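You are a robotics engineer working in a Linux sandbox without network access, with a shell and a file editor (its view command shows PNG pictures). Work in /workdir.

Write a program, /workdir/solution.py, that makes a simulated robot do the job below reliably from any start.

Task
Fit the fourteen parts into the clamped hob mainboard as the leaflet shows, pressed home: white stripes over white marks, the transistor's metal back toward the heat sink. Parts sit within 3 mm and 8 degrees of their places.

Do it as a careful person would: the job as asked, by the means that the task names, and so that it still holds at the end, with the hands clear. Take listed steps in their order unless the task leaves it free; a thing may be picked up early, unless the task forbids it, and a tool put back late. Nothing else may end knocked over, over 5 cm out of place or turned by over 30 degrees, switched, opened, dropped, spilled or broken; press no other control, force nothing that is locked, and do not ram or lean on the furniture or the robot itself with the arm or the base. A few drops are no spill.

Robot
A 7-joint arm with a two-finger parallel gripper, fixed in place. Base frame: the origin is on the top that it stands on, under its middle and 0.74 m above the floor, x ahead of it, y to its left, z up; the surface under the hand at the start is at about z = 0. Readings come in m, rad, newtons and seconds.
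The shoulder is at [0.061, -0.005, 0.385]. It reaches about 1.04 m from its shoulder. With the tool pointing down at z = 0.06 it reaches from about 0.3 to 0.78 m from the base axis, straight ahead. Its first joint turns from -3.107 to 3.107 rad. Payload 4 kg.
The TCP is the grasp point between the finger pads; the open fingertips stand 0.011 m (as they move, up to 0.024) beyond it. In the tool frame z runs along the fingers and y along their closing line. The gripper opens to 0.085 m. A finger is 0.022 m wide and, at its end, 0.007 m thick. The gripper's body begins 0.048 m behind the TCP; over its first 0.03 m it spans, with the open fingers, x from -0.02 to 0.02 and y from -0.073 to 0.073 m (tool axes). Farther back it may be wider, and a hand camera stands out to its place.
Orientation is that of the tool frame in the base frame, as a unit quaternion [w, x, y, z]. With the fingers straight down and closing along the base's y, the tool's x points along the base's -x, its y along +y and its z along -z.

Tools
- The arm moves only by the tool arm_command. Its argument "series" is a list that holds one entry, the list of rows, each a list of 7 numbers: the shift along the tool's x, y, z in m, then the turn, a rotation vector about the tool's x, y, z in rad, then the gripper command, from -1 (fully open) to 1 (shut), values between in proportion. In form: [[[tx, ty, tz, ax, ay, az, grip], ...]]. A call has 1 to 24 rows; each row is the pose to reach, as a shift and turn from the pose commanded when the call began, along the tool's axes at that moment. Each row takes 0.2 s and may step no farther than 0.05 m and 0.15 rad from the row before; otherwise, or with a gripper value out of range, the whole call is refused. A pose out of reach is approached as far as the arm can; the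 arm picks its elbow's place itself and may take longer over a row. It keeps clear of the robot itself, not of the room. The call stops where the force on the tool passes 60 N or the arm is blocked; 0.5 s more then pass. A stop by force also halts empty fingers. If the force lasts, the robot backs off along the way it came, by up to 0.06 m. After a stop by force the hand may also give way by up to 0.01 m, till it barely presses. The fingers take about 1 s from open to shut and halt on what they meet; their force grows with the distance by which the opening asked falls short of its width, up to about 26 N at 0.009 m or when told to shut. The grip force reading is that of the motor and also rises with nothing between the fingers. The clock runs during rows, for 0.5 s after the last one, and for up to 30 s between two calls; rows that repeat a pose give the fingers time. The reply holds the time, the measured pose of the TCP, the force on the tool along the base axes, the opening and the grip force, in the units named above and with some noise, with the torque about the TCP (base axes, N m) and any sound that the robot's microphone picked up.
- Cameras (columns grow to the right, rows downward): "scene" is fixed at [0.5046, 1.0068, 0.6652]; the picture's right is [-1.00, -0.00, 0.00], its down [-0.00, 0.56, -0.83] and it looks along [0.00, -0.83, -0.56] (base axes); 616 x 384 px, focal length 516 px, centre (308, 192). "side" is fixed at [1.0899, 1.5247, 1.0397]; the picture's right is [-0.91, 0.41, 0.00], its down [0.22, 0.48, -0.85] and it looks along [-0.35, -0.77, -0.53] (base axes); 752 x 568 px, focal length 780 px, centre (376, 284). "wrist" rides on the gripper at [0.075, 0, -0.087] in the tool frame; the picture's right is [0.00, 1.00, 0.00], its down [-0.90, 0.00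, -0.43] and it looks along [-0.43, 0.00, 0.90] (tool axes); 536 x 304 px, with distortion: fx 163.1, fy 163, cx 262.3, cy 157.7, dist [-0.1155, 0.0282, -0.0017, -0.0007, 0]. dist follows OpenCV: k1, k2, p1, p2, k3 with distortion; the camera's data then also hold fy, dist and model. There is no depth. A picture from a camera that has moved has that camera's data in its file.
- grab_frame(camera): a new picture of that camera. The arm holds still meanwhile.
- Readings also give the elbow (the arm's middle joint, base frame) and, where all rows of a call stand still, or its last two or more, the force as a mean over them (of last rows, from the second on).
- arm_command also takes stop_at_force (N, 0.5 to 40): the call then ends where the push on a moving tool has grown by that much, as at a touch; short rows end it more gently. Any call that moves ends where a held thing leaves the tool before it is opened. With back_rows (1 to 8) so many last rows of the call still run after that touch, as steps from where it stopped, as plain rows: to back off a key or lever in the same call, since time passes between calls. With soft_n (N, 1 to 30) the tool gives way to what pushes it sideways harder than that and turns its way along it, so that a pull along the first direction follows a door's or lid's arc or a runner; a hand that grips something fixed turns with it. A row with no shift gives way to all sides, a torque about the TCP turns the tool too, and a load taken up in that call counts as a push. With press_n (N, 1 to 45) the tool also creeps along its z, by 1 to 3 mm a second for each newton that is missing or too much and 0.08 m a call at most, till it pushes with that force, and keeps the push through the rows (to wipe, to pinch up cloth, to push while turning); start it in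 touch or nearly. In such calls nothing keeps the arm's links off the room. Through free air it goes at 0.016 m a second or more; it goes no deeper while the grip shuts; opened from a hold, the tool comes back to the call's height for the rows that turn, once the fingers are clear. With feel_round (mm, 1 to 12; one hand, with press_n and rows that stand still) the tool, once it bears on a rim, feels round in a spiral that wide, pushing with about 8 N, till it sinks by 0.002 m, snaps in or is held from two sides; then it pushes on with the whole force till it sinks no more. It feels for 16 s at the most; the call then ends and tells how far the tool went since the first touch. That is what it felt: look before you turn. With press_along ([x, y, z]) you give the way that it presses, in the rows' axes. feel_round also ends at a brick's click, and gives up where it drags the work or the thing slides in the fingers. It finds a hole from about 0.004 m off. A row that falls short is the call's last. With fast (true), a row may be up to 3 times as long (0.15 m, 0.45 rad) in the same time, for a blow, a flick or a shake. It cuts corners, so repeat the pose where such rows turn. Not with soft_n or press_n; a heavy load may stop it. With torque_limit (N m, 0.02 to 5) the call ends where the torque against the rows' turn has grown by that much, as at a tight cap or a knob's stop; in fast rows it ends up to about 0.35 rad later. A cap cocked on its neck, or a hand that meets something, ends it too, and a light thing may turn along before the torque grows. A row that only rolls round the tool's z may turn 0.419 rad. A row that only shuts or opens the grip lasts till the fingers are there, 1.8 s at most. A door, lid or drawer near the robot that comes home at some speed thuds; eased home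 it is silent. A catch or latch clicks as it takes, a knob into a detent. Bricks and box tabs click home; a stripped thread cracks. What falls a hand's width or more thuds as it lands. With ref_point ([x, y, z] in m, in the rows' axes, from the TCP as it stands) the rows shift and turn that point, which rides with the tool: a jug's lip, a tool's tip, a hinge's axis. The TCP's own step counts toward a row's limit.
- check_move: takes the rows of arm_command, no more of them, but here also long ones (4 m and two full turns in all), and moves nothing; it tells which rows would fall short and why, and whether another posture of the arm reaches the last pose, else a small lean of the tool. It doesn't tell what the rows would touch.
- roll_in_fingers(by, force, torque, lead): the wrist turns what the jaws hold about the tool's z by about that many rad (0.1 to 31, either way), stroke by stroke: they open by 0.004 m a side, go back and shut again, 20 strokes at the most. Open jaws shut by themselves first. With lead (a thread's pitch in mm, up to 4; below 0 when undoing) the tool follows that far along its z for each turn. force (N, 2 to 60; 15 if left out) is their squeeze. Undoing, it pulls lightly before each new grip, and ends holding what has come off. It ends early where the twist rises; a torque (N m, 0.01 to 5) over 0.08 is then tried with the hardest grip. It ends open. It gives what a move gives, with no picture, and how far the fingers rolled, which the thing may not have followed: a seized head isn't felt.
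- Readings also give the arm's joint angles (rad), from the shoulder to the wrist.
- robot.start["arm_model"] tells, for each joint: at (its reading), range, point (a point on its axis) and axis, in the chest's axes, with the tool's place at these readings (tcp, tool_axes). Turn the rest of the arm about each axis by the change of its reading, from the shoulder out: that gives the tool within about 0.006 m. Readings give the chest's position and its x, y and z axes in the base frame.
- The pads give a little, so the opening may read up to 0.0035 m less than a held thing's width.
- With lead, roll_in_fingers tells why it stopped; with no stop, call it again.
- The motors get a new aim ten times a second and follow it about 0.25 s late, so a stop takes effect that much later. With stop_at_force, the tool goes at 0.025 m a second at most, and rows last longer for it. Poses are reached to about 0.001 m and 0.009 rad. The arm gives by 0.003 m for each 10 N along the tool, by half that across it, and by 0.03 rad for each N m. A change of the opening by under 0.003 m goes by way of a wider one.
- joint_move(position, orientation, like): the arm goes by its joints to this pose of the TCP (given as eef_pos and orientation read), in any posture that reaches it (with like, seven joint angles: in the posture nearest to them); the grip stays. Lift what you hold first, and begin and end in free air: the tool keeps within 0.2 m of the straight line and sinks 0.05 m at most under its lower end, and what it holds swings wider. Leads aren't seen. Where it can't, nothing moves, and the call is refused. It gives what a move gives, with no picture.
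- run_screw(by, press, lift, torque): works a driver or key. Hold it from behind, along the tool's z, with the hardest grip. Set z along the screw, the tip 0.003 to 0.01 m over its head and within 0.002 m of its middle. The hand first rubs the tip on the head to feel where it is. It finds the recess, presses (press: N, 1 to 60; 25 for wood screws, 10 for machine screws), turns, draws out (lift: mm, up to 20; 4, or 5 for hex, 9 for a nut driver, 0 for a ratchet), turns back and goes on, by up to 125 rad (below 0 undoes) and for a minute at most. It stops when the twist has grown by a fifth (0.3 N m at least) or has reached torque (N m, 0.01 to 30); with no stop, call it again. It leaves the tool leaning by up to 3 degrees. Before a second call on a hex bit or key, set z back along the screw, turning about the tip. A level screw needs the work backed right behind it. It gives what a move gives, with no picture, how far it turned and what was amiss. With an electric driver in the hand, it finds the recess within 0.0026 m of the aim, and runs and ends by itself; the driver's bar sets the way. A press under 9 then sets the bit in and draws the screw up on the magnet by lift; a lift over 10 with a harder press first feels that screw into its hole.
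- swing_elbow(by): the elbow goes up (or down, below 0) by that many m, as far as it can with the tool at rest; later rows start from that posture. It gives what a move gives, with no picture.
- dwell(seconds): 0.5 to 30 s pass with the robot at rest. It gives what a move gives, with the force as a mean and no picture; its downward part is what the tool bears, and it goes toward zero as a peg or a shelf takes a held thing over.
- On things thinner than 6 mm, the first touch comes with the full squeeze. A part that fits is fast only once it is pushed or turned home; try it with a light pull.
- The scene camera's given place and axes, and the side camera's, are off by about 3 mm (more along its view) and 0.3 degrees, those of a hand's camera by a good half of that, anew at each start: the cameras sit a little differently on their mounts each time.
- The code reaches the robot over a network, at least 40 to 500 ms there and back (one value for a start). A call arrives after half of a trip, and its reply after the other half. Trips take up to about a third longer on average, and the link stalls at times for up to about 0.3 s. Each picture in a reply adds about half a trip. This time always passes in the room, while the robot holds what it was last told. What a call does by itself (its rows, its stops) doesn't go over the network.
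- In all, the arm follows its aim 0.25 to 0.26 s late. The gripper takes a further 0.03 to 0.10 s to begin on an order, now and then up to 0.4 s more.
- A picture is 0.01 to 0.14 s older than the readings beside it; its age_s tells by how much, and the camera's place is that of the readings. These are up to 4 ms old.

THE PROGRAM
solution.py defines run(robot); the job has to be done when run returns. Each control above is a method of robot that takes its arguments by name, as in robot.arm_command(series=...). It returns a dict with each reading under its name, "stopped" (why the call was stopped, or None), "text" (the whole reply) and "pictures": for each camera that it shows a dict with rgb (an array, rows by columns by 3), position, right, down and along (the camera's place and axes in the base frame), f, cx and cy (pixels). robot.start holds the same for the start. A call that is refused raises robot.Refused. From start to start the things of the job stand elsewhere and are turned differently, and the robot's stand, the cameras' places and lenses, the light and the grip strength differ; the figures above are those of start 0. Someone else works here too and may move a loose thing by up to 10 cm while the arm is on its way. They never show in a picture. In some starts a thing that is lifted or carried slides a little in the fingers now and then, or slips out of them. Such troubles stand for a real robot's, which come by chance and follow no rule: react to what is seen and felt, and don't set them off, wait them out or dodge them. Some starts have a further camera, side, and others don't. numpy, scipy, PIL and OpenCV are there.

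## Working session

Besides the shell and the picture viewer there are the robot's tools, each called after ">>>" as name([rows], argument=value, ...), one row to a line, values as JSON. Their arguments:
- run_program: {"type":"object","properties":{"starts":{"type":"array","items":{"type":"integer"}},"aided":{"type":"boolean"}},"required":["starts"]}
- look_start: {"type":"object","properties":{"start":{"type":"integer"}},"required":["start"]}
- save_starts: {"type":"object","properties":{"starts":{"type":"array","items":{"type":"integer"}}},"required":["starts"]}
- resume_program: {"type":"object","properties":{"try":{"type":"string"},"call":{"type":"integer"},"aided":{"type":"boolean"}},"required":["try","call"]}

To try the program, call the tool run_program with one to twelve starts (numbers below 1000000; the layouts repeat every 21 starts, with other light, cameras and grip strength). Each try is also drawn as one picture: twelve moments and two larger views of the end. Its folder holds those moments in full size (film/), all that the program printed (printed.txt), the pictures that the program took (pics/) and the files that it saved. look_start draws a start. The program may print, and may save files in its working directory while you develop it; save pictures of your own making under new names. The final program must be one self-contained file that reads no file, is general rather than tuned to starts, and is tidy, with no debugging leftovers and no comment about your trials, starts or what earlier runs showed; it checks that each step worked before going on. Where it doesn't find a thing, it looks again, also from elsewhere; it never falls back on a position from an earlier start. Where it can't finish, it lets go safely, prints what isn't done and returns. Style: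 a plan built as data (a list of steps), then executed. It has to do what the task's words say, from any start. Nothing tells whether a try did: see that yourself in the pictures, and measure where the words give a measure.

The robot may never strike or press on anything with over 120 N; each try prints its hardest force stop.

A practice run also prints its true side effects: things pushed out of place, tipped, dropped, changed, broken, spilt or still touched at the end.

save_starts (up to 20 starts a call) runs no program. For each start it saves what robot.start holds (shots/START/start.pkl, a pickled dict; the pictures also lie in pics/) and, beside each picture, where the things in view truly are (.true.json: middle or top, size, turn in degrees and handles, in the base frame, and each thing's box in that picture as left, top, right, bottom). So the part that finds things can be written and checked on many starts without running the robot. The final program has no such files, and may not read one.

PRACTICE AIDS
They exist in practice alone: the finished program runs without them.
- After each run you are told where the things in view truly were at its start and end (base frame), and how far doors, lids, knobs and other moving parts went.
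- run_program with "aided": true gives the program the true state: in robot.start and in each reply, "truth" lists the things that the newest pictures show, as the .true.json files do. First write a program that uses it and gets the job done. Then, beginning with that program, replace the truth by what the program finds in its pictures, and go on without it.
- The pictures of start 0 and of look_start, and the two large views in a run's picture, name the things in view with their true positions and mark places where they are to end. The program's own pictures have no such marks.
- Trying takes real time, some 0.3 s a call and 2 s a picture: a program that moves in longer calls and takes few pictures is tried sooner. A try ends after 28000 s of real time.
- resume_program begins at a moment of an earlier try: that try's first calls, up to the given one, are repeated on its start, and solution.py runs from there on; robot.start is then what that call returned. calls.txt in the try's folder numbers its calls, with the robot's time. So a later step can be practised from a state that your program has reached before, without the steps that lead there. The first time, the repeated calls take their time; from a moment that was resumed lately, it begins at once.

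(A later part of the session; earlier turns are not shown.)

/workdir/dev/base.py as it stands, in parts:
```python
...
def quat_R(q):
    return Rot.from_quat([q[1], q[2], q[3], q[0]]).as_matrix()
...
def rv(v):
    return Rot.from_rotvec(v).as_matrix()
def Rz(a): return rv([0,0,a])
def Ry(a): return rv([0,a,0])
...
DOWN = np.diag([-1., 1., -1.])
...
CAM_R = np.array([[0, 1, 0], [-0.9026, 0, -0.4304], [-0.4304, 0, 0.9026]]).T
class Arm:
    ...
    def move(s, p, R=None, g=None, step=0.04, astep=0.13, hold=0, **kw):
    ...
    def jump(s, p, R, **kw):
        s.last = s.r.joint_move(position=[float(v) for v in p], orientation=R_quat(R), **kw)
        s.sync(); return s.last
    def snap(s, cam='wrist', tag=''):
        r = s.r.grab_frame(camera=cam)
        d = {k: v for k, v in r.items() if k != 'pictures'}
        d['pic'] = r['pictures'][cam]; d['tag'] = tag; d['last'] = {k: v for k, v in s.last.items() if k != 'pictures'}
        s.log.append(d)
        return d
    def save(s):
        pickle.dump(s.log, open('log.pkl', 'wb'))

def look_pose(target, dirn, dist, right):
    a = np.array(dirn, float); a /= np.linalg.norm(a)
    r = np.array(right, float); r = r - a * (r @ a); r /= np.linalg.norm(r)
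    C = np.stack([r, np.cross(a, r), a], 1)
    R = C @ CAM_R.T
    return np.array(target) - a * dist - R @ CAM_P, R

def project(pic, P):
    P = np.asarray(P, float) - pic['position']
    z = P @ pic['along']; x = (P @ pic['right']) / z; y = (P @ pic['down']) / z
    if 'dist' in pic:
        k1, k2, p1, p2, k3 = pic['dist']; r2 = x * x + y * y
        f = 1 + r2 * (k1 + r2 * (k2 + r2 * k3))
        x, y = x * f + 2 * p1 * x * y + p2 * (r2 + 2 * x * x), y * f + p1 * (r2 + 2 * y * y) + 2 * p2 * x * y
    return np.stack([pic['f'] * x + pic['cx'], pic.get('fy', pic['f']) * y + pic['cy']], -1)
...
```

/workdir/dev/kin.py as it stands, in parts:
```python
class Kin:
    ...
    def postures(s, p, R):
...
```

View /workdir/v/a.png

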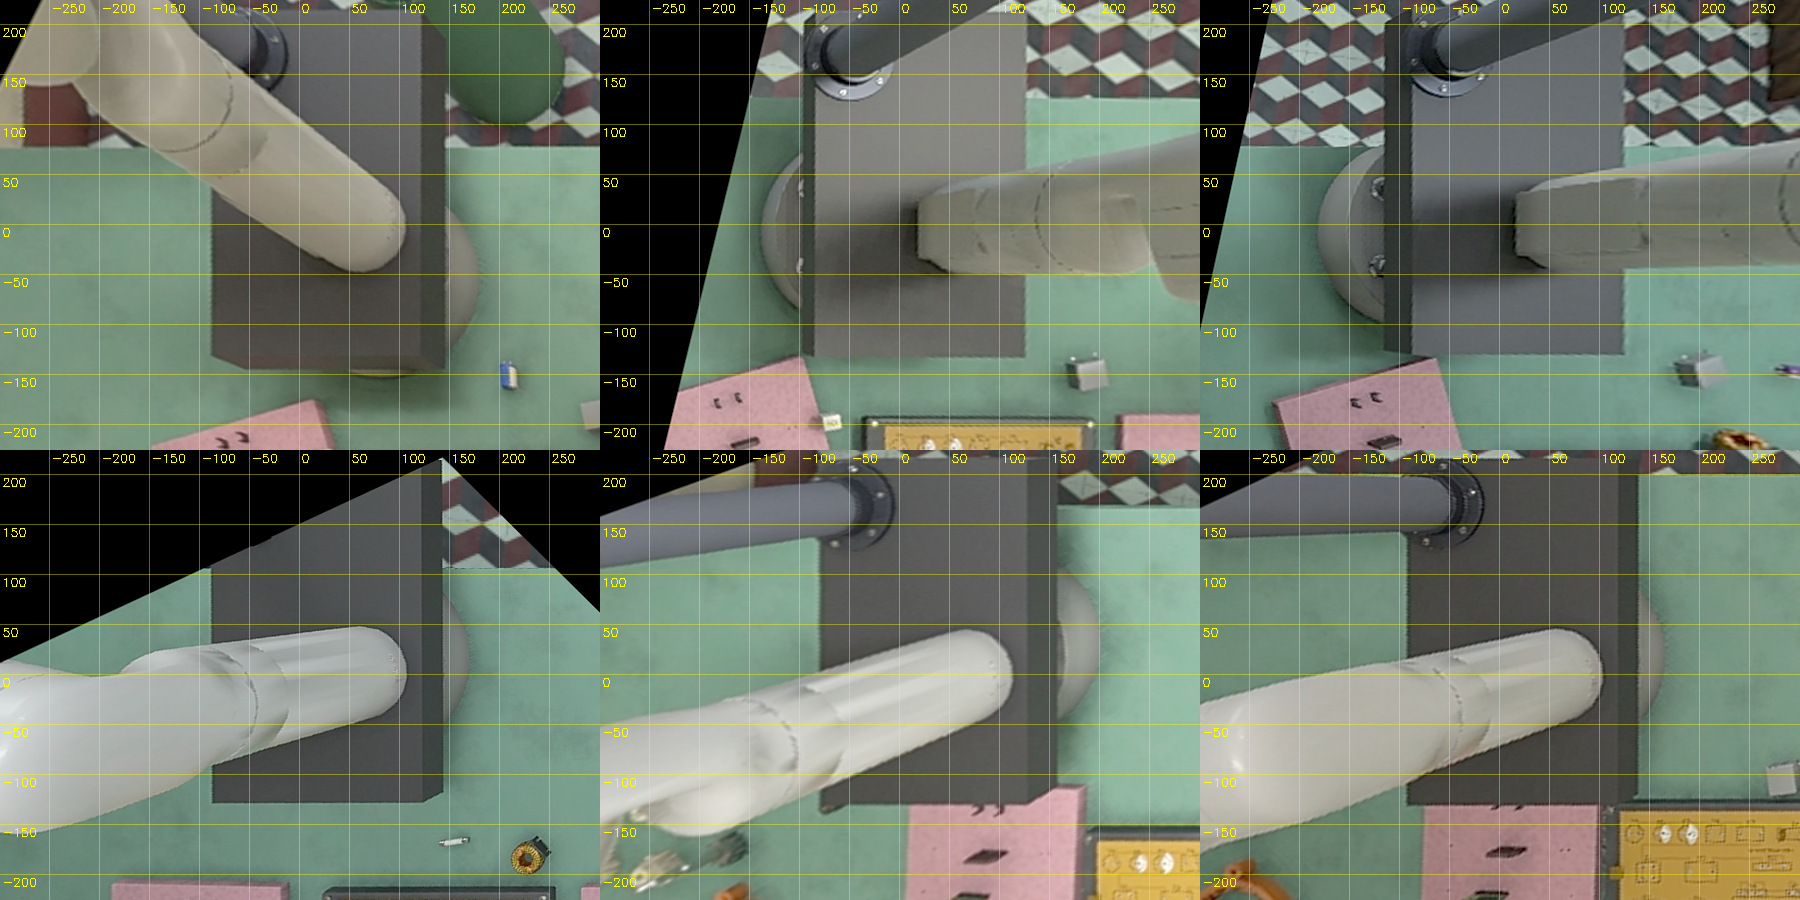

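```bash
cd /workdir; cat > dev/board.py <<'E'
from scipy.optimize import least_squares
MM = 0.001
BOARD_Z = 0.021
SEATS = {'heat sink': ((-56, 42), [(-28, 0), (28, 0)]), 'ring choke': ((24, 42), [(-8, 0), (8, 0)]),
         'black film capacitor': ((80, 42), [(-15, 0), (15, 0)]), 'power transistor': ((-82, 23), [(-5.4, 0), (0, 0), (5.4, 0)]),
         'rectifier module': ((-36, 23), [(-12.5, 0), (-2.5, 0), (5, 0), (12.5, 0)]), 'control card': ((-58, -6), [(-12, 0), (5, 0), (12, 0)]),
         'grey film capacitor': ((20, 0), [(-13, 0), (13, 0)]), 'small transformer': ((78, 0), [(-6, -6), (6, -6), (-6, 6), (6, 6)]),
         'yellow film capacitor': ((-34, -42), [(-10.5, 0), (10.5, 0)]), 'white relay': ((4, -42), [(-6, 0), (6, 0)]),
         'blue can capacitor': ((36, -42), [(-3.75, 0), (3.75, 0)]), 'purple can capacitor': ((64, -42), [(-2.5, 0), (2.5, 0)]),
         'buzzer': ((93, -42), [(-5, 0), (5, 0)]), 'ceramic fuse': ((-82, -42), [])}
HOLES = np.array([[c[0] + x, c[1] + y, 0] for c, pins in SEATS.values() for x, y in pins]) * MM

def adj(pic, m):
    C = Rot.from_matrix(np.stack([pic['right'], pic['down'], pic['along']], 1)).as_matrix()
    q = dict(pic); q['position'] = pic['position'] + C @ m[:3]; q['right'], q['down'], q['along'] = (C @ rv(m[3:6])).T
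    return q
def ortho2(pic, o, yaw, w, h, res):
    R = Rz(yaw)
    a, b = np.meshgrid((np.arange(round(w / res)) + .5) * res - w / 2, (np.arange(round(h / res)) + .5) * res - h / 2)
    P = o + a[..., None] * R[:, 0] + b[..., None] * R[:, 1]
    m = project(pic, P).astype(np.float32); d = P - pic['position']
    m[d @ pic['along'] < 0.4 * np.linalg.norm(d, axis=-1)] = -10
    return cv2.remap(pic['rgb'].astype(np.float32), m[..., 0], m[..., 1], cv2.INTER_CUBIC)
def orange(im):
    return (im[..., 0] > 1.1 * im[..., 1]) & (im[..., 1] > 1.6 * im[..., 2]) & (im[..., 0] > 35)
def board_blobs(pic, o, size, res):
    m = orange(ortho2(pic, o, 0, size, size, res)).astype(np.uint8)
    k = int(0.012 / res) | 1
    m = cv2.morphologyEx(cv2.morphologyEx(m, cv2.MORPH_CLOSE, np.ones((k, k))), cv2.MORPH_OPEN, np.ones((2 * k + 1, 2 * k + 1)))
    out = []
    for c in cv2.findContours(m, cv2.RETR_EXTERNAL, cv2.CHAIN_APPROX_NONE)[0]:
        (x, y), (w, h), a = cv2.minAreaRect(c)
        if w < h: w, h, a = h, w, a + 90
        e = abs(w * res - 0.216) + abs(h * res - 0.133) + 0.1 * abs(cv2.contourArea(c) * res ** 2 / (0.216 * 0.133) - 1)
        out.append((e, np.array([o[0] + (x + .5) * res - size / 2, o[1] + (y + .5) * res - size / 2, BOARD_Z, np.radians(a)])))
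    return sorted(out, key=lambda a: a[0])
def board_side(pic, b):
    im = ortho2(pic, b[:3], b[3], 0.216, 0.132, MM)[..., 2]
    return b + [0, 0, 0, np.pi * (im[14:34, 130:172].mean() < im[::-1, ::-1][14:34, 130:172].mean())]
def find_holes(pic, b, reach):
    res = 0.25 * MM
    im = ortho2(pic, b[:3], b[3], 0.23, 0.12, res)
    ok = cv2.erode((im[..., 0] > 0.35 * np.percentile(im[..., 0], 70)).astype(np.uint8) | 0, np.ones((1, 1)))
    g = np.log(np.maximum(im[..., 0], 5))
    ok = cv2.blur(ok.astype(np.float32), (33, 33)) > 0.9
    dog = (cv2.GaussianBlur(g, (0, 0), 1.6) - cv2.GaussianBlur(g, (0, 0), 4.8)) * ok
    px = np.round((HOLES[:, :2] + [0.115, 0.06]) / res - .5).astype(int); n = int(reach / res)
    votes = sum(dog[y - n:y + n + 1, x - n:x + n + 1] for x, y in px)
    px = px + np.array(np.unravel_index(votes.argmin(), votes.shape))[::-1] - n
    idx, uv = [], []
    yy, xx = np.mgrid[-8:9, -8:9]
    for j, (x, y) in enumerate(px):
        sub = dog[y - 5:y + 6, x - 5:x + 6]; k = np.unravel_index(sub.argmin(), sub.shape)
        if min(k) == 0 or max(k) == 10 or sub.min() > -0.04: continue
        x, y = x + k[1] - 5, y + k[0] - 5
        if not ok[y - 8:y + 9, x - 8:x + 9].all(): continue
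        w = np.clip(0.5 * sub.min() - dog[y - 8:y + 9, x - 8:x + 9], 0, None) * (np.hypot(xx, yy) < 6)
        q = (np.array([x + (w * xx).sum() / w.sum(), y + (w * yy).sum() / w.sum()]) + .5) * res - [0.115, 0.06]
        idx.append(j); uv.append(project(pic, b[:3] + Rz(b[3])[:, :2] @ q))
    return np.array(idx, int), np.reshape(uv, (-1, 2))
def calibrate(pics, b, zsig=0.002):
    m = np.zeros(6)
    for reach in (0.007, 0.002):
        obs = [find_holes(adj(p, m), b, reach) for p in pics]
        def f(z):
            W = z[:3] + HOLES @ Rz(z[3]).T
            r = [(project(adj(p, z[4:]), W[j]) - uv).ravel() for p, (j, uv) in zip(pics, obs)]
            return np.concatenate(r + [z[4:7] / 0.002 * 0.3, z[7:] / 0.004 * 0.3, [(z[2] - BOARD_Z) / zsig * 0.3]])
        s = least_squares(f, np.r_[b, m], loss='soft_l1', f_scale=0.3, x_scale='jac')
        b, m = s.x[:4], s.x[4:]
    k = 0
    for j, uv in obs:
        r = s.fun[k:k + 2 * len(j)].reshape(-1, 2); k += 2 * len(j)
        print('   view', len(j), np.median(r, 0), np.median(np.abs(r), 0))
    return b, m
E
cat > dev/e3.py <<'E'
np.set_printoptions(precision=4,suppress=True,linewidth=160)
def tip(w): return 0.011 + 0.05715*(np.sqrt(1-(w/2/0.05715-0.1045)**2)-0.769)
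def gcmd(w): return float(np.clip(1-2*w/0.085,-1,1))
def setup(robot, A, K):
    c=sorted([x for cam in ('scene','side') for x in board_blobs(robot.start['pictures'][cam],np.array([0.1,0,BOARD_Z]),1.6,0.003)],key=lambda a:a[0])
    b=c[0][1]
    az=np.arctan2(b[1],b[0]-0.06)
    A.move(np.r_[A.p[:2],0.35])
    R=Rz(az+np.pi)@DOWN
    p,R=look_pose(b[:3],R@CAM_R[:,2],0.3,R[:,1]); p[2]=0.3
    q=K.postures(p,R); t=time.time(); A.jump(p,R,like=[float(x) for x in q[0]]); print('jump',A.last['time'],time.time()-t, A.last['text'])
    d=A.snap(tag='b0'); b=board_side(d['pic'],board_blobs(d['pic'],b[:3],0.5,0.001)[0][1]); print(b)
    pics=[]
    for k,(ya,ti) in enumerate([(np.pi,0),(np.pi/2*1.2,-0.4),(np.pi/2*0.4,0.0),(np.pi/2*1.5,0.4)]):
        R=Rz(az+ya)@DOWN@Ry(ti)
        p,R=look_pose(b[:3],R@CAM_R[:,2],0.16,R[:,1])
        A.move(p,R,hold=3); pics.append(A.snap(tag='cal')['pic']); print(A.last['joint angles'],A.last['time'])
    t=time.time(); b,m=calibrate(pics,b); print('board',b,'mount',m*1000,time.time()-t)
    return b,m
def run(robot):
    print('T0',time.time())
    A = Arm(robot); K = Kin(robot.start)
    b,m=setup(robot,A,K); Rb=Rz(b[3])
    az=np.arctan2(b[1],b[0]-0.06)
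    R=Rz(az+np.pi*0.75)@DOWN
    p=b[:3]+[0,0,0.06]
    def rep(tag):
        print(tag,'%.1f'%A.last['time'],(np.array(A.last['eef_pos'])-A.p)*1000,Rot.from_matrix(quat_R(A.last['orientation'])@A.R.T).as_rotvec()*1000,A.last['force'])
    A.move(p,R,g=1); rep('arrive')
    for i in range(3): A.move(A.p); rep('zero')
    A.last=robot.dwell(seconds=2); rep('dwell')
    for d in [(0.3,0,0)]*4+[(0,-0.5,0)]*3+[(0,0,-2)]*3+[(10,0,0),(0,0,0),(0,10,0),(0,0,0)]:
        A.move(A.p+np.array(d)*MM); rep(str(d))
    for k in range(2):
        A.move(p+[0.02*k,0,-0.03],hold=1); rep('above')
        r=A.move(A.p+[0,0,-0.012],step=0.001,stop_at_force=2.0); print(r['text'])
        A.last=robot.dwell(seconds=0.5); rep('dwell'); print(A.last['eef_pos'])
        A.move(A.p+[0,0,-0.002],hold=2); rep('push2'); print(A.last['eef_pos'])
        A.move(A.p+[0,0,-0.002],hold=2); rep('push4'); print(A.last['eef_pos'])
    A.move(p)
    print(robot.check_move(series=[[[0,0,-0.1,0,0,0,1],[0,0,-0.1,0,0,3,1],[0.5,0,-0.1,0,0,3,1]]]))
    t=time.time(); A.last=robot.swing_elbow(by=0.2); print(A.last['text'],time.time()-t)
    A.save()
    print('T1',time.time())
E
cat dev/base.py dev/kin.py dev/board.py dev/e3.py > solution.py
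```

```text
(no output)
```

>>> run_program(starts=[0,12,10,3])

```text
start 0: the program ran to its end; ended at 70 s after 43 calls; force stops 0; side effects: none; picture: runs/006_start0/film.png
truly, at the start (base frame, m): heat sink middle [0.75, 0.443, 0.019], turned -2.0 degrees; power transistor middle [0.759, 0.297, 0.022], turned -135.0 degrees; rectifier module middle [0.315, -0.071, 0.021], turned -117.0 degrees; ring choke middle [0.38, 0.096, 0.008], turned 129.0 degrees; black film capacitor middle [0.691, 0.064, 0.009], turned -149.0 degrees; control card middle [0.35, -0.112, 0.025], turned -117.0 degrees; grey film capacitor middle [0.552, 0.288, 0.01], turned 153.0 degrees; small transformer middle [0.611, -0.029, 0.014], turned -173.0 degrees; ceramic fuse middle [0.352, -0.276, 0.003], turned 44.0 degrees; yellow film capacitor middle [0.75, 0.113, 0.007], turned 43.0 degrees; white relay middle [0.461, -0.117, 0.008], turned -28.0 degrees; blue can capacitor middle [0.654, -0.007, 0.007], turned 160.0 degrees; purple can capacitor middle [0.642, 0.364, 0.006], turned 105.0 degrees; buzzer middle [0.525, -0.108, 0.01], turned 159.0 degrees; leaflet middle [0.728, -0.115, 0.133], turned -134.0 degrees; pink parts block middle [0.313, -0.076, 0.012], turned -117.0 degrees
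truly, at the end (base frame, m): heat sink middle [0.75, 0.443, 0.019], turned -2.0 degrees; power transistor middle [0.759, 0.297, 0.022], turned -135.0 degrees; rectifier module middle [0.315, -0.071, 0.021], turned -117.0 degrees; ring choke middle [0.38, 0.096, 0.008], turned 129.0 degrees; black film capacitor middle [0.691, 0.064, 0.009], turned -149.0 degrees; control card middle [0.35, -0.112, 0.025], turned -117.0 degrees; grey film capacitor middle [0.552, 0.288, 0.01], turned 153.0 degrees; small transformer middle [0.611, -0.029, 0.014], turned -173.0 degrees; ceramic fuse middle [0.352, -0.276, 0.003], turned 44.0 degrees; yellow film capacitor middle [0.75, 0.113, 0.007], turned 43.0 degrees; white relay middle [0.461, -0.117, 0.008], turned -28.0 degrees; blue can capacitor middle [0.654, -0.007, 0.007], turned 160.0 degrees; purple can capacitor middle [0.642, 0.364, 0.006], turned 105.0 degrees; buzzer middle [0.525, -0.108, 0.01], turned 159.0 degrees; leaflet middle [0.728, -0.115, 0.133], turned -134.0 degrees; pink parts block middle [0.716, 0.253, 0.007], turned -135.0 degrees
5, -0.703]
elbow: [0.3946, 0.0516, 0.6323]
joints allow a turn about the tool's z of: [3.142, -4.712]
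chest position: [-0.0001, 0.0001, 0.3848]
chest axes: [[1.0, 0.0, 0.0], [0.0, 1.0, 0.0], [0.0, 0.0, 1.0]]
stopped in row 9: the force on the tool changed by as much as was asked; the commanded pose now lies on the row's line, as far along as the tool got
dwell 56.1 [0.2 0.  0. ] [0. 0. 0.] [0.6, 0.1, 0.2]
[0.5394, 0.0694, 0.0439]
push2 57.7 [0.2 0.  2. ] [0. 0. 0.] [-0.8, -0.7, 4.4]
[0.5394, 0.0694, 0.0439]
push4 59.3 [0.2 0.  4. ] [0.6257 1.8991 0.002 ] [-3.3, -0.4, 10.5]
[0.5394, 0.0694, 0.0439]
above 60.5 [-0.4915 -0.025  -1.2945] [-1.8991  0.6257 -0.002 ] [1.0, 0.8, -0.5]
STOP stopped in row 8: the force on the tool changed by as much as was asked; the commanded pose now lies on the row's line, as far along as the tool got
time: 63.0
eef_pos: [0.5584, 0.0692, 0.0439]
orientation: [0.0, 0.95, -0.313, 0.001]
force: [-0.3, -0.5, 1.0]
wrist_torque: [-0.02, 0.01, 0.0]
width: 0.0
grasp_force: 21.2
joint angles: [0.168, 0.96, 0.052, 1.658, -0.087, 0.524, -0.7]
elbow: [0.3999, 0.0503, 0.6244]
joints allow a turn about the tool's z of: [3.142, -4.712]
chest position: [-0.0001, 0.0001, 0.3848]
chest axes: [[1.0, 0.0, 0.0], [0.0, 1.0, 0.0], [0.0, 0.0, 1.0]]
stopped in row 8: the force on the tool changed by as much as was asked; the commanded pose now lies on the row's line, as far along as the tool got
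dwell 64.4 [0. 0. 0.] [0. 0. 0.] [0.8, -0.1, 0.3]
[0.5584, 0.0692, 0.0439]
push2 65.8 [0. 0. 2.] [2.5248 1.2734 0.002 ] [-1.1, -0.2, 4.3]
[0.5584, 0.0692, 0.0439]
push4 67.4 [0. 0. 4.] [4.4239 0.6477 0.004 ] [-2.2, 0.0, 8.2]
[0.5584, 0.0692, 0.0439]
{'stopped': None, 'text': 'would fall short: row 3 (row 3: joint 7 at its end (1 is at the shoulder); short by 0.267 m and 0.0 rad; no clear posture reaches the last pose from here)', 'would fall short': 'row 3 (row 3: joint 7 at its end (1 is at the shoulder); short by 0.267 m and 0.0 rad; no clear posture reaches the last pose from here)', 'pictures': {}}
time: 70.2
eef_pos: [0.538, 0.0683, 0.0799]
orientation: [0.0, 0.95, -0.313, 0.001]
force: [0.5, -0.2, -0.8]
wrist_torque: [0.01, 0.02, 0.04]
width: 0.0
grasp_force: 21.2
joint angles: [0.176, 0.862, 0.058, 1.738, -0.087, 0.541, -0.702]
elbow: [0.3774, 0.0514, 0.6568]
out of reach, approached as far as the arm can: row 1
chest position: [-0.0001, 0.0001, 0.3848]
chest axes: [[1.0, 0.0, 0.0], [0.0, 1.0, 0.0], [0.0, 0.0, 1.0]] 1.6214327812194824
T1 1797880886.3156903

start 12: the program ran to its end; ended at 65 s after 43 calls; force stops 0; side effects: none; picture: runs/006_start12/film.png
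truly, at the start (base frame, m): heat sink middle [0.546, -0.07, 0.019], turned -129.0 degrees; power transistor middle [0.597, -0.327, 0.022], turned 180.0 degrees; rectifier module middle [-0.017, -0.287, 0.021], turned -163.0 degrees; ring choke middle [0.379, -0.451, 0.008], turned 68.0 degrees; black film capacitor middle [0.038, -0.562, 0.009], turned 23.0 degrees; control card middle [-0.021, -0.34, 0.025], turned -163.0 degrees; grey film capacitor middle [0.66, -0.388, 0.01], turned 80.0 degrees; small transformer middle [0.553, -0.452, 0.014], turned -70.0 degrees; ceramic fuse middle [0.041, -0.469, 0.003], turned -175.0 degrees; yellow film capacitor middle [0.251, -0.427, 0.007], turned 54.0 degrees; white relay middle [0.104, -0.37, 0.008], turned 113.0 degrees; blue can capacitor middle [0.33, -0.235, 0.007], turned -156.0 degrees; purple can capacitor middle [0.449, -0.176, 0.006], turned -75.0 degrees; buzzer middle [0.138, -0.469, 0.01], turned 180.0 degrees; leaflet middle [0.304, -0.595, 0.133], turned -179.0 degrees; pink parts block middle [0.535, -0.327, 0.007], turned 180.0 degrees
truly, at the end (base frame, m): heat sink middle [0.546, -0.07, 0.019], turned -129.0 degrees; power transistor middle [0.597, -0.327, 0.022], turned 180.0 degrees; rectifier module middle [-0.017, -0.287, 0.021], turned -163.0 degrees; ring choke middle [0.379, -0.451, 0.008], turned 68.0 degrees; black film capacitor middle [0.038, -0.562, 0.009], turned 23.0 degrees; control card middle [-0.021, -0.34, 0.025], turned -163.0 degrees; grey film capacitor middle [0.66, -0.388, 0.01], turned 80.0 degrees; small transformer middle [0.553, -0.452, 0.014], turned -70.0 degrees; ceramic fuse middle [0.041, -0.469, 0.003], turned -175.0 degrees; yellow film capacitor middle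 [0.251, -0.427, 0.007], turned 54.0 degrees; white relay middle [0.104, -0.37, 0.008], turned 113.0 degrees; blue can capacitor middle [0.33, -0.235, 0.007], turned -156.0 degrees; purple can capacitor middle [0.449, -0.176, 0.006], turned -75.0 degrees; buzzer middle [0.138, -0.469, 0.01], turned 180.0 degrees; leaflet middle [0.304, -0.595, 0.133], turned -179.0 degrees; pink parts block middle [0.535, -0.327, 0.007], turned 180.0 degrees
.0, 1.0]]
stopped in row 9: the force on the tool changed by as much as was asked; the commanded pose now lies on the row's line, as far along as the tool got
dwell 52.2 [ 0.  -0.1  0. ] [0. 0. 0.] [0.6, -0.4, 0.1]
[0.2795, -0.3328, 0.044]
push2 53.6 [ 0.  -0.1  1.9] [ 1.269  -1.5448  0.    ] [-1.1, 1.2, 5.3]
[0.2795, -0.3328, 0.0439]
push4 55.0 [ 0.  -0.2  3.9] [ 1.269  -1.5448  0.    ] [-1.5, 1.4, 10.2]
[0.2795, -0.3329, 0.0439]
above 56.2 [-0.0844  0.2854 -1.0514] [0. 0. 0.] [-0.1, -0.3, -0.7]
STOP stopped in row 9: the force on the tool changed by as much as was asked; the commanded pose now lies on the row's line, as far along as the tool got
time: 58.7
eef_pos: [0.3002, -0.3321, 0.0439]
orientation: [-0.002, -0.635, 0.773, 0.0]
force: [-0.1, -1.4, 0.6]
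wrist_torque: [0.02, 0.0, 0.03]
width: 0.0002
grasp_force: 25.5
joint angles: [-0.923, 0.871, 0.031, 1.988, -0.072, 0.283, -0.754]
elbow: [0.2487, -0.2609, 0.654]
joints allow a turn about the tool's z of: [3.316, -5.061]
chest position: [-0.0002, -0.0001, 0.3848]
chest axes: [[1.0, 0.0, 0.0], [0.0, 1.0, 0.0], [0.0, 0.0, 1.0]]
stopped in row 9: the force on the tool changed by as much as was asked; the commanded pose now lies on the row's line, as far along as the tool got
dwell 60.0 [0.  0.  0.1] [0. 0. 0.] [-0.6, -0.4, 0.6]
[0.3002, -0.3321, 0.044]
push2 61.3 [0. 0. 2.] [ 1.269  -1.5448  0.    ] [-0.9, 1.1, 4.0]
[0.3002, -0.3321, 0.0439]
push4 62.7 [0. 0. 4.] [ 1.5448  1.269  -0.004 ] [-2.7, 1.8, 9.7]
[0.3002, -0.3321, 0.0439]
{'stopped': None, 'text': 'would fall short: row 3 (row 3: joint 7 at its end (1 is at the shoulder); short by 0.149 m and 0.0 rad; no clear posture reaches the last pose from here; it does with the tool turned by [-0.524, 0.035, 0.0] rad about the base axes)', 'would fall short': 'row 3 (row 3: joint 7 at its end (1 is at the shoulder); short by 0.149 m and 0.0 rad; no clear posture reaches the last pose from here; it does with the tool turned by [-0.524, 0.035, 0.0] rad about the base axes)', 'pictures': {}}
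time: 65.2
eef_pos: [0.2804, -0.3321, 0.0802]
orientation: [-0.002, -0.635, 0.773, 0.0]
force: [-0.2, -0.3, 0.1]
wrist_torque: [-0.02, 0.0, 0.02]
width: 0.0002
grasp_force: 25.6
joint angles: [-0.96, 0.773, 0.035, 2.03, -0.061, 0.34, -0.723]
elbow: [0.2257, -0.2417, 0.6869]
out of reach, approached as far as the arm can: row 1
chest position: [-0.0002, -0.0001, 0.3848]
chest axes: [[1.0, 0.0, 0.0], [0.0, 1.0, 0.0], [0.0, 0.0, 1.0]] 1.513918399810791
T1 1797880885.7014272

start 10: the program ran to its end; ended at 59 s after 43 calls; force stops 0; side effects: none; picture: runs/006_start10/film.png
truly, at the start (base frame, m): heat sink middle [0.648, 0.248, 0.023], turned -5.0 degrees; power transistor middle [0.794, 0.301, 0.022], turned -119.0 degrees; rectifier module middle [0.289, -0.072, 0.021], turned -144.0 degrees; ring choke middle [0.438, 0.268, 0.008], turned -66.0 degrees; black film capacitor middle [0.532, -0.071, 0.014], turned 62.0 degrees; control card middle [0.303, -0.124, 0.025], turned -144.0 degrees; grey film capacitor middle [0.648, 0.024, 0.014], turned 127.0 degrees; small transformer middle [0.434, 0.153, 0.014], turned 33.0 degrees; ceramic fuse middle [0.369, -0.276, 0.003], turned -137.0 degrees; yellow film capacitor middle [0.628, -0.005, 0.007], turned -138.0 degrees; white relay middle [0.6, -0.234, 0.008], turned 116.0 degrees; blue can capacitor middle [0.457, -0.121, 0.007], turned 176.0 degrees; purple can capacitor middle [0.576, 0.395, 0.006], turned 88.0 degrees; buzzer middle [0.468, -0.149, 0.01], turned 128.0 degrees; leaflet middle [0.776, -0.063, 0.133], turned -134.0 degrees; pink parts block middle [0.285, -0.075, 0.012], turned -144.0 degrees
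truly, at the end (base frame, m): heat sink middle [0.648, 0.248, 0.023], turned -5.0 degrees; power transistor middle [0.794, 0.301, 0.022], turned -119.0 degrees; rectifier module middle [0.289, -0.072, 0.021], turned -144.0 degrees; ring choke middle [0.438, 0.268, 0.008], turned -66.0 degrees; black film capacitor middle [0.532, -0.071, 0.014], turned 62.0 degrees; control card middle [0.303, -0.124, 0.025], turned -144.0 degrees; grey film capacitor middle [0.648, 0.024, 0.014], turned 127.0 degrees; small transformer middle [0.434, 0.153, 0.014], turned 33.0 degrees; ceramic fuse middle [0.369, -0.276, 0.003], turned -137.0 degrees; yellow film capacitor middle [0.628, -0.005, 0.007], turned -138.0 degrees; white relay middle [0.6, -0.234, 0.008], turned 116.0 degrees; blue can capacitor middle [0.457, -0.121, 0.007], turned 176.0 degrees; purple can capacitor middle [0.576, 0.395, 0.006], turned 88.0 degrees; buzzer middle [0.468, -0.149, 0.01], turned 128.0 degrees; leaflet middle [0.776, -0.063, 0.133], turned -134.0 degrees; pink parts block middle [0.764, 0.247, 0.007], turned -119.0 degrees
t the tool's z of: [3.142, -4.712]
chest position: [-0.0001, -0.0001, 0.3847]
chest axes: [[1.0, 0.0, 0.0], [0.0, 1.0, 0.0], [0.0, 0.0, 1.0]]
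stopped in row 8: the force on the tool changed by as much as was asked; the commanded pose now lies on the row's line, as far along as the tool got
dwell 47.0 [ 0.2 -0.1  0. ] [ 1.8983 -0.6301 -0.    ] [-0.3, -0.5, 0.3]
[0.5404, 0.0695, 0.0441]
push2 48.2 [ 0.3 -0.1  2. ] [ 1.8983 -0.6301 -0.    ] [-1.3, -0.5, 4.5]
[0.5405, 0.0695, 0.0441]
push4 49.4 [ 0.3 -0.1  4. ] [0. 0. 0.] [-2.3, -0.2, 8.4]
[0.5405, 0.0695, 0.0441]
above 50.4 [-0.8456 -1.1851  0.2232] [ 1.8983 -0.6301 -0.    ] [-0.6, -0.9, -0.2]
STOP stopped in row 10: the force on the tool changed by as much as was asked; the commanded pose now lies on the row's line, as far along as the tool got
time: 52.9
eef_pos: [0.5596, 0.0683, 0.044]
orientation: [0.0, 0.949, -0.315, 0.0]
force: [0.1, 0.0, -0.5]
wrist_torque: [0.0, 0.01, -0.01]
width: 0.0
grasp_force: 22.3
joint angles: [0.161, 0.962, 0.044, 1.651, -0.073, 0.529, -0.712]
elbow: [0.4014, 0.0507, 0.6282]
joints allow a turn about the tool's z of: [3.142, -4.712]
chest position: [-0.0001, -0.0001, 0.3847]
chest axes: [[1.0, 0.0, 0.0], [0.0, 1.0, 0.0], [0.0, 0.0, 1.0]]
stopped in row 10: the force on the tool changed by as much as was asked; the commanded pose now lies on the row's line, as far along as the tool got
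dwell 54.0 [ 0.1 -0.1  0. ] [ 1.2682 -2.5284  0.    ] [-0.8, -0.7, 0.5]
[0.5597, 0.0682, 0.044]
push2 55.2 [0.1 0.  2. ] [ 1.8983 -0.6301 -0.    ] [-2.0, -1.0, 4.7]
[0.5597, 0.0683, 0.044]
push4 56.5 [0.2 0.  4. ] [ 1.8983 -0.6301 -0.    ] [-1.9, -1.1, 7.2]
[0.5598, 0.0683, 0.044]
{'stopped': None, 'text': 'would fall short: row 3 (row 3: joint 7 at its end (1 is at the shoulder); short by 0.269 m and 0.0 rad; no clear posture reaches the last pose from here)', 'would fall short': 'row 3 (row 3: joint 7 at its end (1 is at the shoulder); short by 0.269 m and 0.0 rad; no clear posture reaches the last pose from here)', 'pictures': {}}
time: 58.5
eef_pos: [0.5393, 0.0686, 0.0814]
orientation: [-0.001, 0.949, -0.315, 0.001]
force: [-0.1, 0.1, -1.4]
wrist_torque: [0.0, 0.0, 0.0]
width: 0.0
grasp_force: 22.3
joint angles: [0.171, 0.86, 0.051, 1.731, -0.073, 0.55, -0.717]
elbow: [0.3768, 0.0474, 0.6587]
out of reach, approached as far as the arm can: row 1
chest position: [-0.0001, -0.0001, 0.3847]
chest axes: [[1.0, 0.0, 0.0], [0.0, 1.0, 0.0], [0.0, 0.0, 1.0]] 1.1740736961364746
T1 1797880873.6375597

start 3: the program ran to its end; ended at 62 s after 43 calls; force stops 0; side effects: none; picture: runs/006_start3/film.png
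truly, at the start (base frame, m): heat sink middle [0.476, 0.311, 0.019], turned 158.0 degrees; power transistor middle [0.759, 0.297, 0.022], turned -135.0 degrees; rectifier module middle [0.3, -0.027, 0.021], turned -120.0 degrees; ring choke middle [0.443, 0.193, 0.008], turned 85.0 degrees; black film capacitor middle [0.408, -0.339, 0.009], turned 121.0 degrees; control card middle [0.333, -0.069, 0.025], turned -120.0 degrees; grey film capacitor middle [0.736, 0.136, 0.01], turned 27.0 degrees; small transformer middle [0.559, 0.267, 0.014], turned 22.0 degrees; ceramic fuse middle [0.56, 0.057, 0.023], turned -57.0 degrees; yellow film capacitor middle [0.636, 0.37, 0.007], turned 91.0 degrees; white relay middle [0.356, -0.236, 0.008], turned -111.0 degrees; blue can capacitor middle [0.492, -0.124, 0.007], turned -49.0 degrees; purple can capacitor middle [0.514, 0.227, 0.006], turned -56.0 degrees; buzzer middle [0.469, -0.064, 0.008], turned 38.0 degrees; pink parts block middle [0.716, 0.253, 0.007], turned -135.0 degrees
truly, at the end (base frame, m): heat sink middle [0.476, 0.311, 0.019], turned 158.0 degrees; power transistor middle [0.759, 0.297, 0.022], turned -135.0 degrees; rectifier module middle [0.3, -0.027, 0.021], turned -120.0 degrees; ring choke middle [0.443, 0.193, 0.008], turned 85.0 degrees; black film capacitor middle [0.408, -0.339, 0.009], turned 121.0 degrees; control card middle [0.333, -0.069, 0.025], turned -120.0 degrees; grey film capacitor middle [0.736, 0.136, 0.01], turned 27.0 degrees; small transformer middle [0.559, 0.267, 0.014], turned 22.0 degrees; ceramic fuse middle [0.576, 0.067, 0.023], turned -57.0 degrees; yellow film capacitor middle [0.636, 0.37, 0.007], turned 91.0 degrees; white relay middle [0.356, -0.236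, 0.008], turned -111.0 degrees; blue can capacitor middle [0.492, -0.124, 0.007], turned -49.0 degrees; purple can capacitor middle [0.514, 0.227, 0.006], turned -56.0 degrees; buzzer middle [0.469, -0.064, 0.008], turned 38.0 degrees; leaflet middle [0.754, -0.069, 0.133], turned -135.0 degrees; pink parts block middle [0.716, 0.253, 0.007], turned -135.0 degrees
17]
elbow: [0.3949, 0.0559, 0.6307]
joints allow a turn about the tool's z of: [3.142, -4.712]
chest position: [-0.0, 0.0, 0.3847]
chest axes: [[1.0, 0.0, 0.0], [0.0, 1.0, 0.0], [0.0, 0.0, 1.0]]
stopped in row 10: the force on the tool changed by as much as was asked; the commanded pose now lies on the row's line, as far along as the tool got
dwell 49.4 [0.1 0.  0. ] [0. 0. 0.] [0.7, -0.1, 0.8]
[0.5381, 0.0698, 0.0439]
push2 50.6 [0.2 0.  2. ] [0. 0. 0.] [-1.7, 0.1, 5.1]
[0.5382, 0.0698, 0.0439]
push4 51.9 [0.2 0.  4. ] [ 0.6301  1.8983 -0.004 ] [-2.5, -0.6, 8.2]
[0.5382, 0.0698, 0.0439]
above 53.0 [ 0.037  0.511 -0.341] [-1.8983  0.6301 -0.    ] [-1.1, 0.7, 0.4]
STOP stopped in row 9: the force on the tool changed by as much as was asked; the commanded pose now lies on the row's line, as far along as the tool got
time: 55.5
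eef_pos: [0.5588, 0.0697, 0.0442]
orientation: [0.002, 0.949, -0.315, 0.0]
force: [0.5, 0.4, 0.5]
wrist_torque: [0.01, 0.03, 0.01]
width: 0.0
grasp_force: 29.2
joint angles: [0.171, 0.962, 0.052, 1.651, -0.079, 0.531, -0.714]
elbow: [0.3992, 0.0517, 0.625]
joints allow a turn about the tool's z of: [3.142, -4.712]
chest position: [-0.0, 0.0, 0.3847]
chest axes: [[1.0, 0.0, 0.0], [0.0, 1.0, 0.0], [0.0, 0.0, 1.0]]
stopped in row 9: the force on the tool changed by as much as was asked; the commanded pose now lies on the row's line, as far along as the tool got
dwell 56.7 [-0.6 -0.8 -0.1] [0. 0. 0.] [-0.4, 0.3, -0.1]
[0.5582, 0.0689, 0.0441]
push2 58.0 [-0.4 -0.8  1.8] [ 0.6301  1.8983 -0.004 ] [-0.3, -0.4, 5.0]
[0.5584, 0.0689, 0.044]
push4 59.3 [-0.3 -0.8  3.8] [-1.2682  2.5284 -0.004 ] [-3.2, -1.6, 8.7]
[0.5585, 0.0689, 0.044]
{'stopped': None, 'text': 'would fall short: row 3 (row 3: joint 7 at its end (1 is at the shoulder); short by 0.268 m and 0.0 rad; no clear posture reaches the last pose from here)', 'would fall short': 'row 3 (row 3: joint 7 at its end (1 is at the shoulder); short by 0.268 m and 0.0 rad; no clear posture reaches the last pose from here)', 'pictures': {}}
time: 61.6
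eef_pos: [0.5381, 0.07, 0.0797]
orientation: [0.002, 0.949, -0.315, 0.0]
force: [0.0, -0.1, 0.1]
wrist_torque: [0.03, -0.02, -0.01]
width: 0.0
grasp_force: 28.6
joint angles: [0.183, 0.864, 0.059, 1.731, -0.079, 0.55, -0.719]
elbow: [0.3764, 0.0536, 0.6579]
out of reach, approached as far as the arm can: row 1
chest position: [-0.0, 0.0, 0.3847]
chest axes: [[1.0, 0.0, 0.0], [0.0, 1.0, 0.0], [0.0, 0.0, 1.0]] 1.5353055000305176
T1 1797880884.9398458
```

```bash
cd /workdir; ls runs; cat runs/*6_start0/printed.txt | cut -c1-600; grep -h -E "^T[01]|board|view" runs/00[6-9]*/printed.txt
```

```text
003_start0
004_start0
005_start17
006_start0
006_start10
006_start12
006_start3
T0 1797880780.8272936
jump 9.3 8.681686401367188 time: 9.3
eef_pos: [0.5986, 0.1003, 0.3002]
orientation: [0.001, 0.996, 0.09, -0.001]
force: [-0.3, 0.6, 0.3]
wrist_torque: [-0.03, 0.02, -0.01]
width: 0.0853
grasp_force: 0.0
joint angles: [0.171, 0.649, -0.021, 1.281, 0.016, 1.213, -0.014]
elbow: [0.3095, 0.0387, 0.7189]
chest position: [-0.0001, 0.0001, 0.3848]
chest axes: [[1.0, 0.0, 0.0], [0.0, 1.0, 0.0], [0.0, 0.0, 1.0]]
[0.5403 0.0723 0.021  3.927 ]
[0.134, 0.857, -0.019, 1.751, 0.035, 0.529, 0.012] 12.6
[-0.04, 1.007, 0.089, 1.478, -0.501, 0.953, -0.618] 16.8
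[0.508, 0.942, 0.572, 1.719, -0.74, 0.709, -1.864] 21.0
[0.726, 0.894, 0.452, 2.063, -0.091, 0.033, -0.972] 25.8
   view 30 [0.0233 0.0054] [0.091  0.0477]
   view 25 [-0.2686 -0.0085] [0.2686 0.1689]
   view 31 [ 0.0385 -0.0345] [0.0743 0.081 ]
   view 28 [0.1216 0.0563] [0.1216 0.0969]
board [0.5384 0.0691 0.0208 3.9336] mount [ 1.8356  1.6103  0.2029 -4.0398  4.7549 -4.1857] 1.6053709983825684
arrive 29.5 [ 0.9085 -0.325  -0.2945] [-1.2616 -3.7949  5.351 ] [-0.2, -0.1, 0.1]
zero 30.6 [ 1.3085 -0.325  -0.8945] [ 1.2666 -2.5282  5.351 ] [0.4, 0.0, 0.5]
zero 31.7 [ 1.3085 -0.325  -0.7945] [ 1.2666 -2.5282  5.351 ] [0.4, -0.2, -0.2]
zero 32.7 [ 1.3085 -0.325  -0.7945] [ 1.2666 -2.5282  5.351 ] [-0.6, 0.9, 0.0]
dwell 35.6 [ 1.3085 -0.325  -0.7945] [ 1.2666 -2.5282  5.351 ] [0.0, 0.5, 1.1]
(0.3, 0, 0) 36.7 [ 1.0085 -0.325  -0.7945] [ 1.2666 -2.5282  5.351 ] [-0.6, -0.7, 1.1]
(0.3, 0, 0) 37.8 [ 0.7085 -0.325  -0.7945] [ 1.2666 -2.5282  5.351 ] [-0.5, 0.6, 0.1]
(0.3, 0, 0) 39.0 [ 1.4085 -0.325  -0.8945] [ 1.2666 -2.5282  5.351 ] [-0.9, -0.4, -0.1]
(0.3, 0, 0) 40.0 [ 1.2085 -0.325  -0.7945] [ 1.2666 -2.5282  5.351 ] [-0.3, 0.3, -0.2]
(0, -0.5, 0) 41.0 [ 1.2085  0.175  -0.7945] [ 1.2666 -2.5282  5.351 ] [0.2, -0.1, 1.0]
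(0, -0.5, 0) 42.1 [ 1.1085  0.675  -0.7945] [ 1.2666 -2.5282  5.351 ] [0.4, -0.5, -0.6]
(0, -0.5, 0) 43.2 [ 1.1085  0.175  -0.9945] [ 1.2666 -2.5282  5.351 ] [0.2, -0.7, -0.6]
(0, 0, -2) 44.3 [ 1.1085  0.275  -1.0945] [ 1.2666 -2.5282  5.351 ] [0.4, -0.7, 0.1]
(0, 0, -2) 45.4 [ 1.2085  0.275  -0.0945] [ 1.2666 -2.5282  5.351 ] [-0.6, 0.0, 0.2]
(0, 0, -2) 46.4 [ 1.1085  0.275  -0.5945] [ 1.2666 -2.5282  5.351 ] [0.4, 0.3, 0.7]
(10, 0, 0) 47.5 [ 0.9085 -0.925   0.2055] [ 1.2666 -2.5282  5.351 ] [0.7, -0.8, 0.6]
(0, 0, 0) 48.6 [ 0.7085 -0.725   0.1055] [ 1.2666 -2.5282  5.351 ] [1.0, -0.3, -0.5]
(0, 10, 0) 49.6 [ 1.0085 -1.025   0.3055] [ 1.2666 -2.5282  5.351 ] [0.4, 1.1, 0.5]
(0, 0, 0) 50.8 [ 1.1085 -1.125   0.3055] [ 1.2666 -2.5282  5.351 ] [-0.1, 0.1, 0.1]
above 52.1 [ 0.7085 -0.525  -1.4945] [ 1.2674 -2.5298  2.8246] [0.0, -0.7, -0.7]
STOP stopped in row 9: the force on the tool changed by as much as was asked; the commanded pose now lies on the row's line, as far along as the tool got
time: 54.8
eef_pos: [0.5392, 0.0694, 0.0439]
orientation: [-0.001, 0.95, -0.313, 0.001]
force: [0.4, 0.0, 0.2]
wrist_torque: [-0.02, 0.02, 0.0]
width: 0.0
grasp_force: 21.3
joint angles: [0.173, 0.939, 0.049, 1.728, -0.087, 0.475, -0.703]
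elbow: [0.3946, 0.0516, 0.6323]
joints allow a turn about the tool's z of: [3.142, -4.712]
chest position: [-0.0001, 0.0001, 0.3848]
chest axes: [[1.0, 0.0, 0.0], [0.0, 1.0, 0.0], [0.0, 0.0, 1.0]]
stopped in row 9: the force on the tool changed by as much as was asked; the commanded pose now lies on the row's line, as far along as the tool got
dwell 56.1 [0.2 0.  0. ] [0. 0. 0.] [0.6, 0.1, 0.2]
[0.5394, 0.0694, 0.0439]
push2 57.7 [0.2 0.  2. ] [0. 0. 0.] [-0.8, -0.7, 4.4]
[0.5394, 0.0694, 0.0439]
push4 59.3 [0.2 0.  4. ] [0.6257 1.8991 0.002 ] [-3.3, -0.4, 10.5]
[0.5394, 0.0694, 0.0439]
above 60.5 [-0.4915 -0.025  -1.2945] [-1.8991  0.6257 -0.002 ] [1.0, 0.8, -0.5]
STOP stopped in row 8: the force on the tool changed by as much as was asked; the commanded pose now lies on the row's line, as far along as the tool got
time: 63.0
eef_pos: [0.5584, 0.0692, 0.0439]
orientation: [0.0, 0.95, -0.313, 0.001]
force: [-0.3, -0.5, 1.0]
wrist_torque: [-0.02, 0.01, 0.0]
width: 0.0
grasp_force: 21.2
joint angles: [0.168, 0.96, 0.052, 1.658, -0.087, 0.524, -0.7]
elbow: [0.3999, 0.0503, 0.6244]
joints allow a turn about the tool's z of: [3.142, -4.712]
chest position: [-0.0001, 0.0001, 0.3848]
chest axes: [[1.0, 0.0, 0.0], [0.0, 1.0, 0.0], [0.0, 0.0, 1.0]]
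stopped in row 8: the force on the tool changed by as much as was asked; the commanded pose now lies on the row's line, as far along as the tool got
dwell 64.4 [0. 0. 0.] [0. 0. 0.] [0.8, -0.1, 0.3]
[0.5584, 0.0692, 0.0439]
push2 65.8 [0. 0. 2.] [2.5248 1.2734 0.002 ] [-1.1, -0.2, 4.3]
[0.5584, 0.0692, 0.0439]
push4 67.4 [0. 0. 4.] [4.4239 0.6477 0.004 ] [-2.2, 0.0, 8.2]
[0.5584, 0.0692, 0.0439]
{'stopped': None, 'text': 'would fall short: row 3 (row 3: joint 7 at its end (1 is at the shoulder); short by 0.267 m and 0.0 rad; no clear posture reaches the last pose from here)', 'would fall short': 'row 3 (row 3: joint 7 at its end (1 is at the shoulder); short by 0.267 m and 0.0 rad; no clear posture reaches the last pose from here)', 'pictures': {}}
time: 70.2
eef_pos: [0.538, 0.0683, 0.0799]
orientation: [0.0, 0.95, -0.313, 0.001]
force: [0.5, -0.2, -0.8]
wrist_torque: [0.01, 0.02, 0.04]
width: 0.0
grasp_force: 21.2
joint angles: [0.176, 0.862, 0.058, 1.738, -0.087, 0.541, -0.702]
elbow: [0.3774, 0.0514, 0.6568]
out of reach, approached as far as the arm can: row 1
chest position: [-0.0001, 0.0001, 0.3848]
chest axes: [[1.0, 0.0, 0.0], [0.0, 1.0, 0.0], [0.0, 0.0, 1.0]] 1.6214327812194824
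T1 1797880886.3156903
T0 1797880780.8272936
   view 30 [0.0233 0.0054] [0.091  0.0477]
   view 25 [-0.2686 -0.0085] [0.2686 0.1689]
   view 31 [ 0.0385 -0.0345] [0.0743 0.081 ]
   view 28 [0.1216 0.0563] [0.1216 0.0969]
board [0.5384 0.0691 0.0208 3.9336] mount [ 1.8356  1.6103  0.2029 -4.0398  4.7549 -4.1857] 1.6053709983825684
T1 1797880886.3156903
T0 1797880777.5983403
   view 28 [ 0.0815 -0.0187] [0.1049 0.0637]
   view 20 [-0.0415  0.0414] [0.1041 0.1333]
   view 29 [ 0.0139 -0.0481] [0.0828 0.0769]
   view 28 [-0.0256  0.0192] [0.0624 0.1203]
board [0.5394 0.0688 0.0209 3.9273] mount [ 1.4834  2.4012 -0.3074 -2.4483  0.1874  2.6764] 1.5596792697906494
T1 1797880873.6375597
T0 1797880782.2138395
   view 29 [0.0457 0.0299] [0.0715 0.1292]
   view 32 [-0.0346 -0.0536] [0.1084 0.1629]
   view 31 [ 0.0011 -0.0123] [0.0577 0.0978]
   view 30 [-0.0152  0.0079] [0.075  0.0436]
board [ 0.2803 -0.3324  0.0209  3.1393] mount [-0.0025  1.2848 -1.4922 -1.9287  0.2046  1.3495] 1.6044533252716064
T1 1797880885.7014272
T0 1797880781.1818516
   view 30 [-0.0132  0.0221] [0.0771 0.0981]
   view 27 [ 0.0192 -0.053 ] [0.0682 0.183 ]
   view 31 [0.0227 0.0402] [0.0906 0.0683]
   view 28 [ 0.01   -0.0147] [0.0611 0.0691]
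board [0.5383 0.0695 0.0208 3.9239] mount [ 0.9993 -0.0089 -2.1163 -3.0815  2.001   2.2159] 1.739603042602539
T1 1797880884.9398458
```

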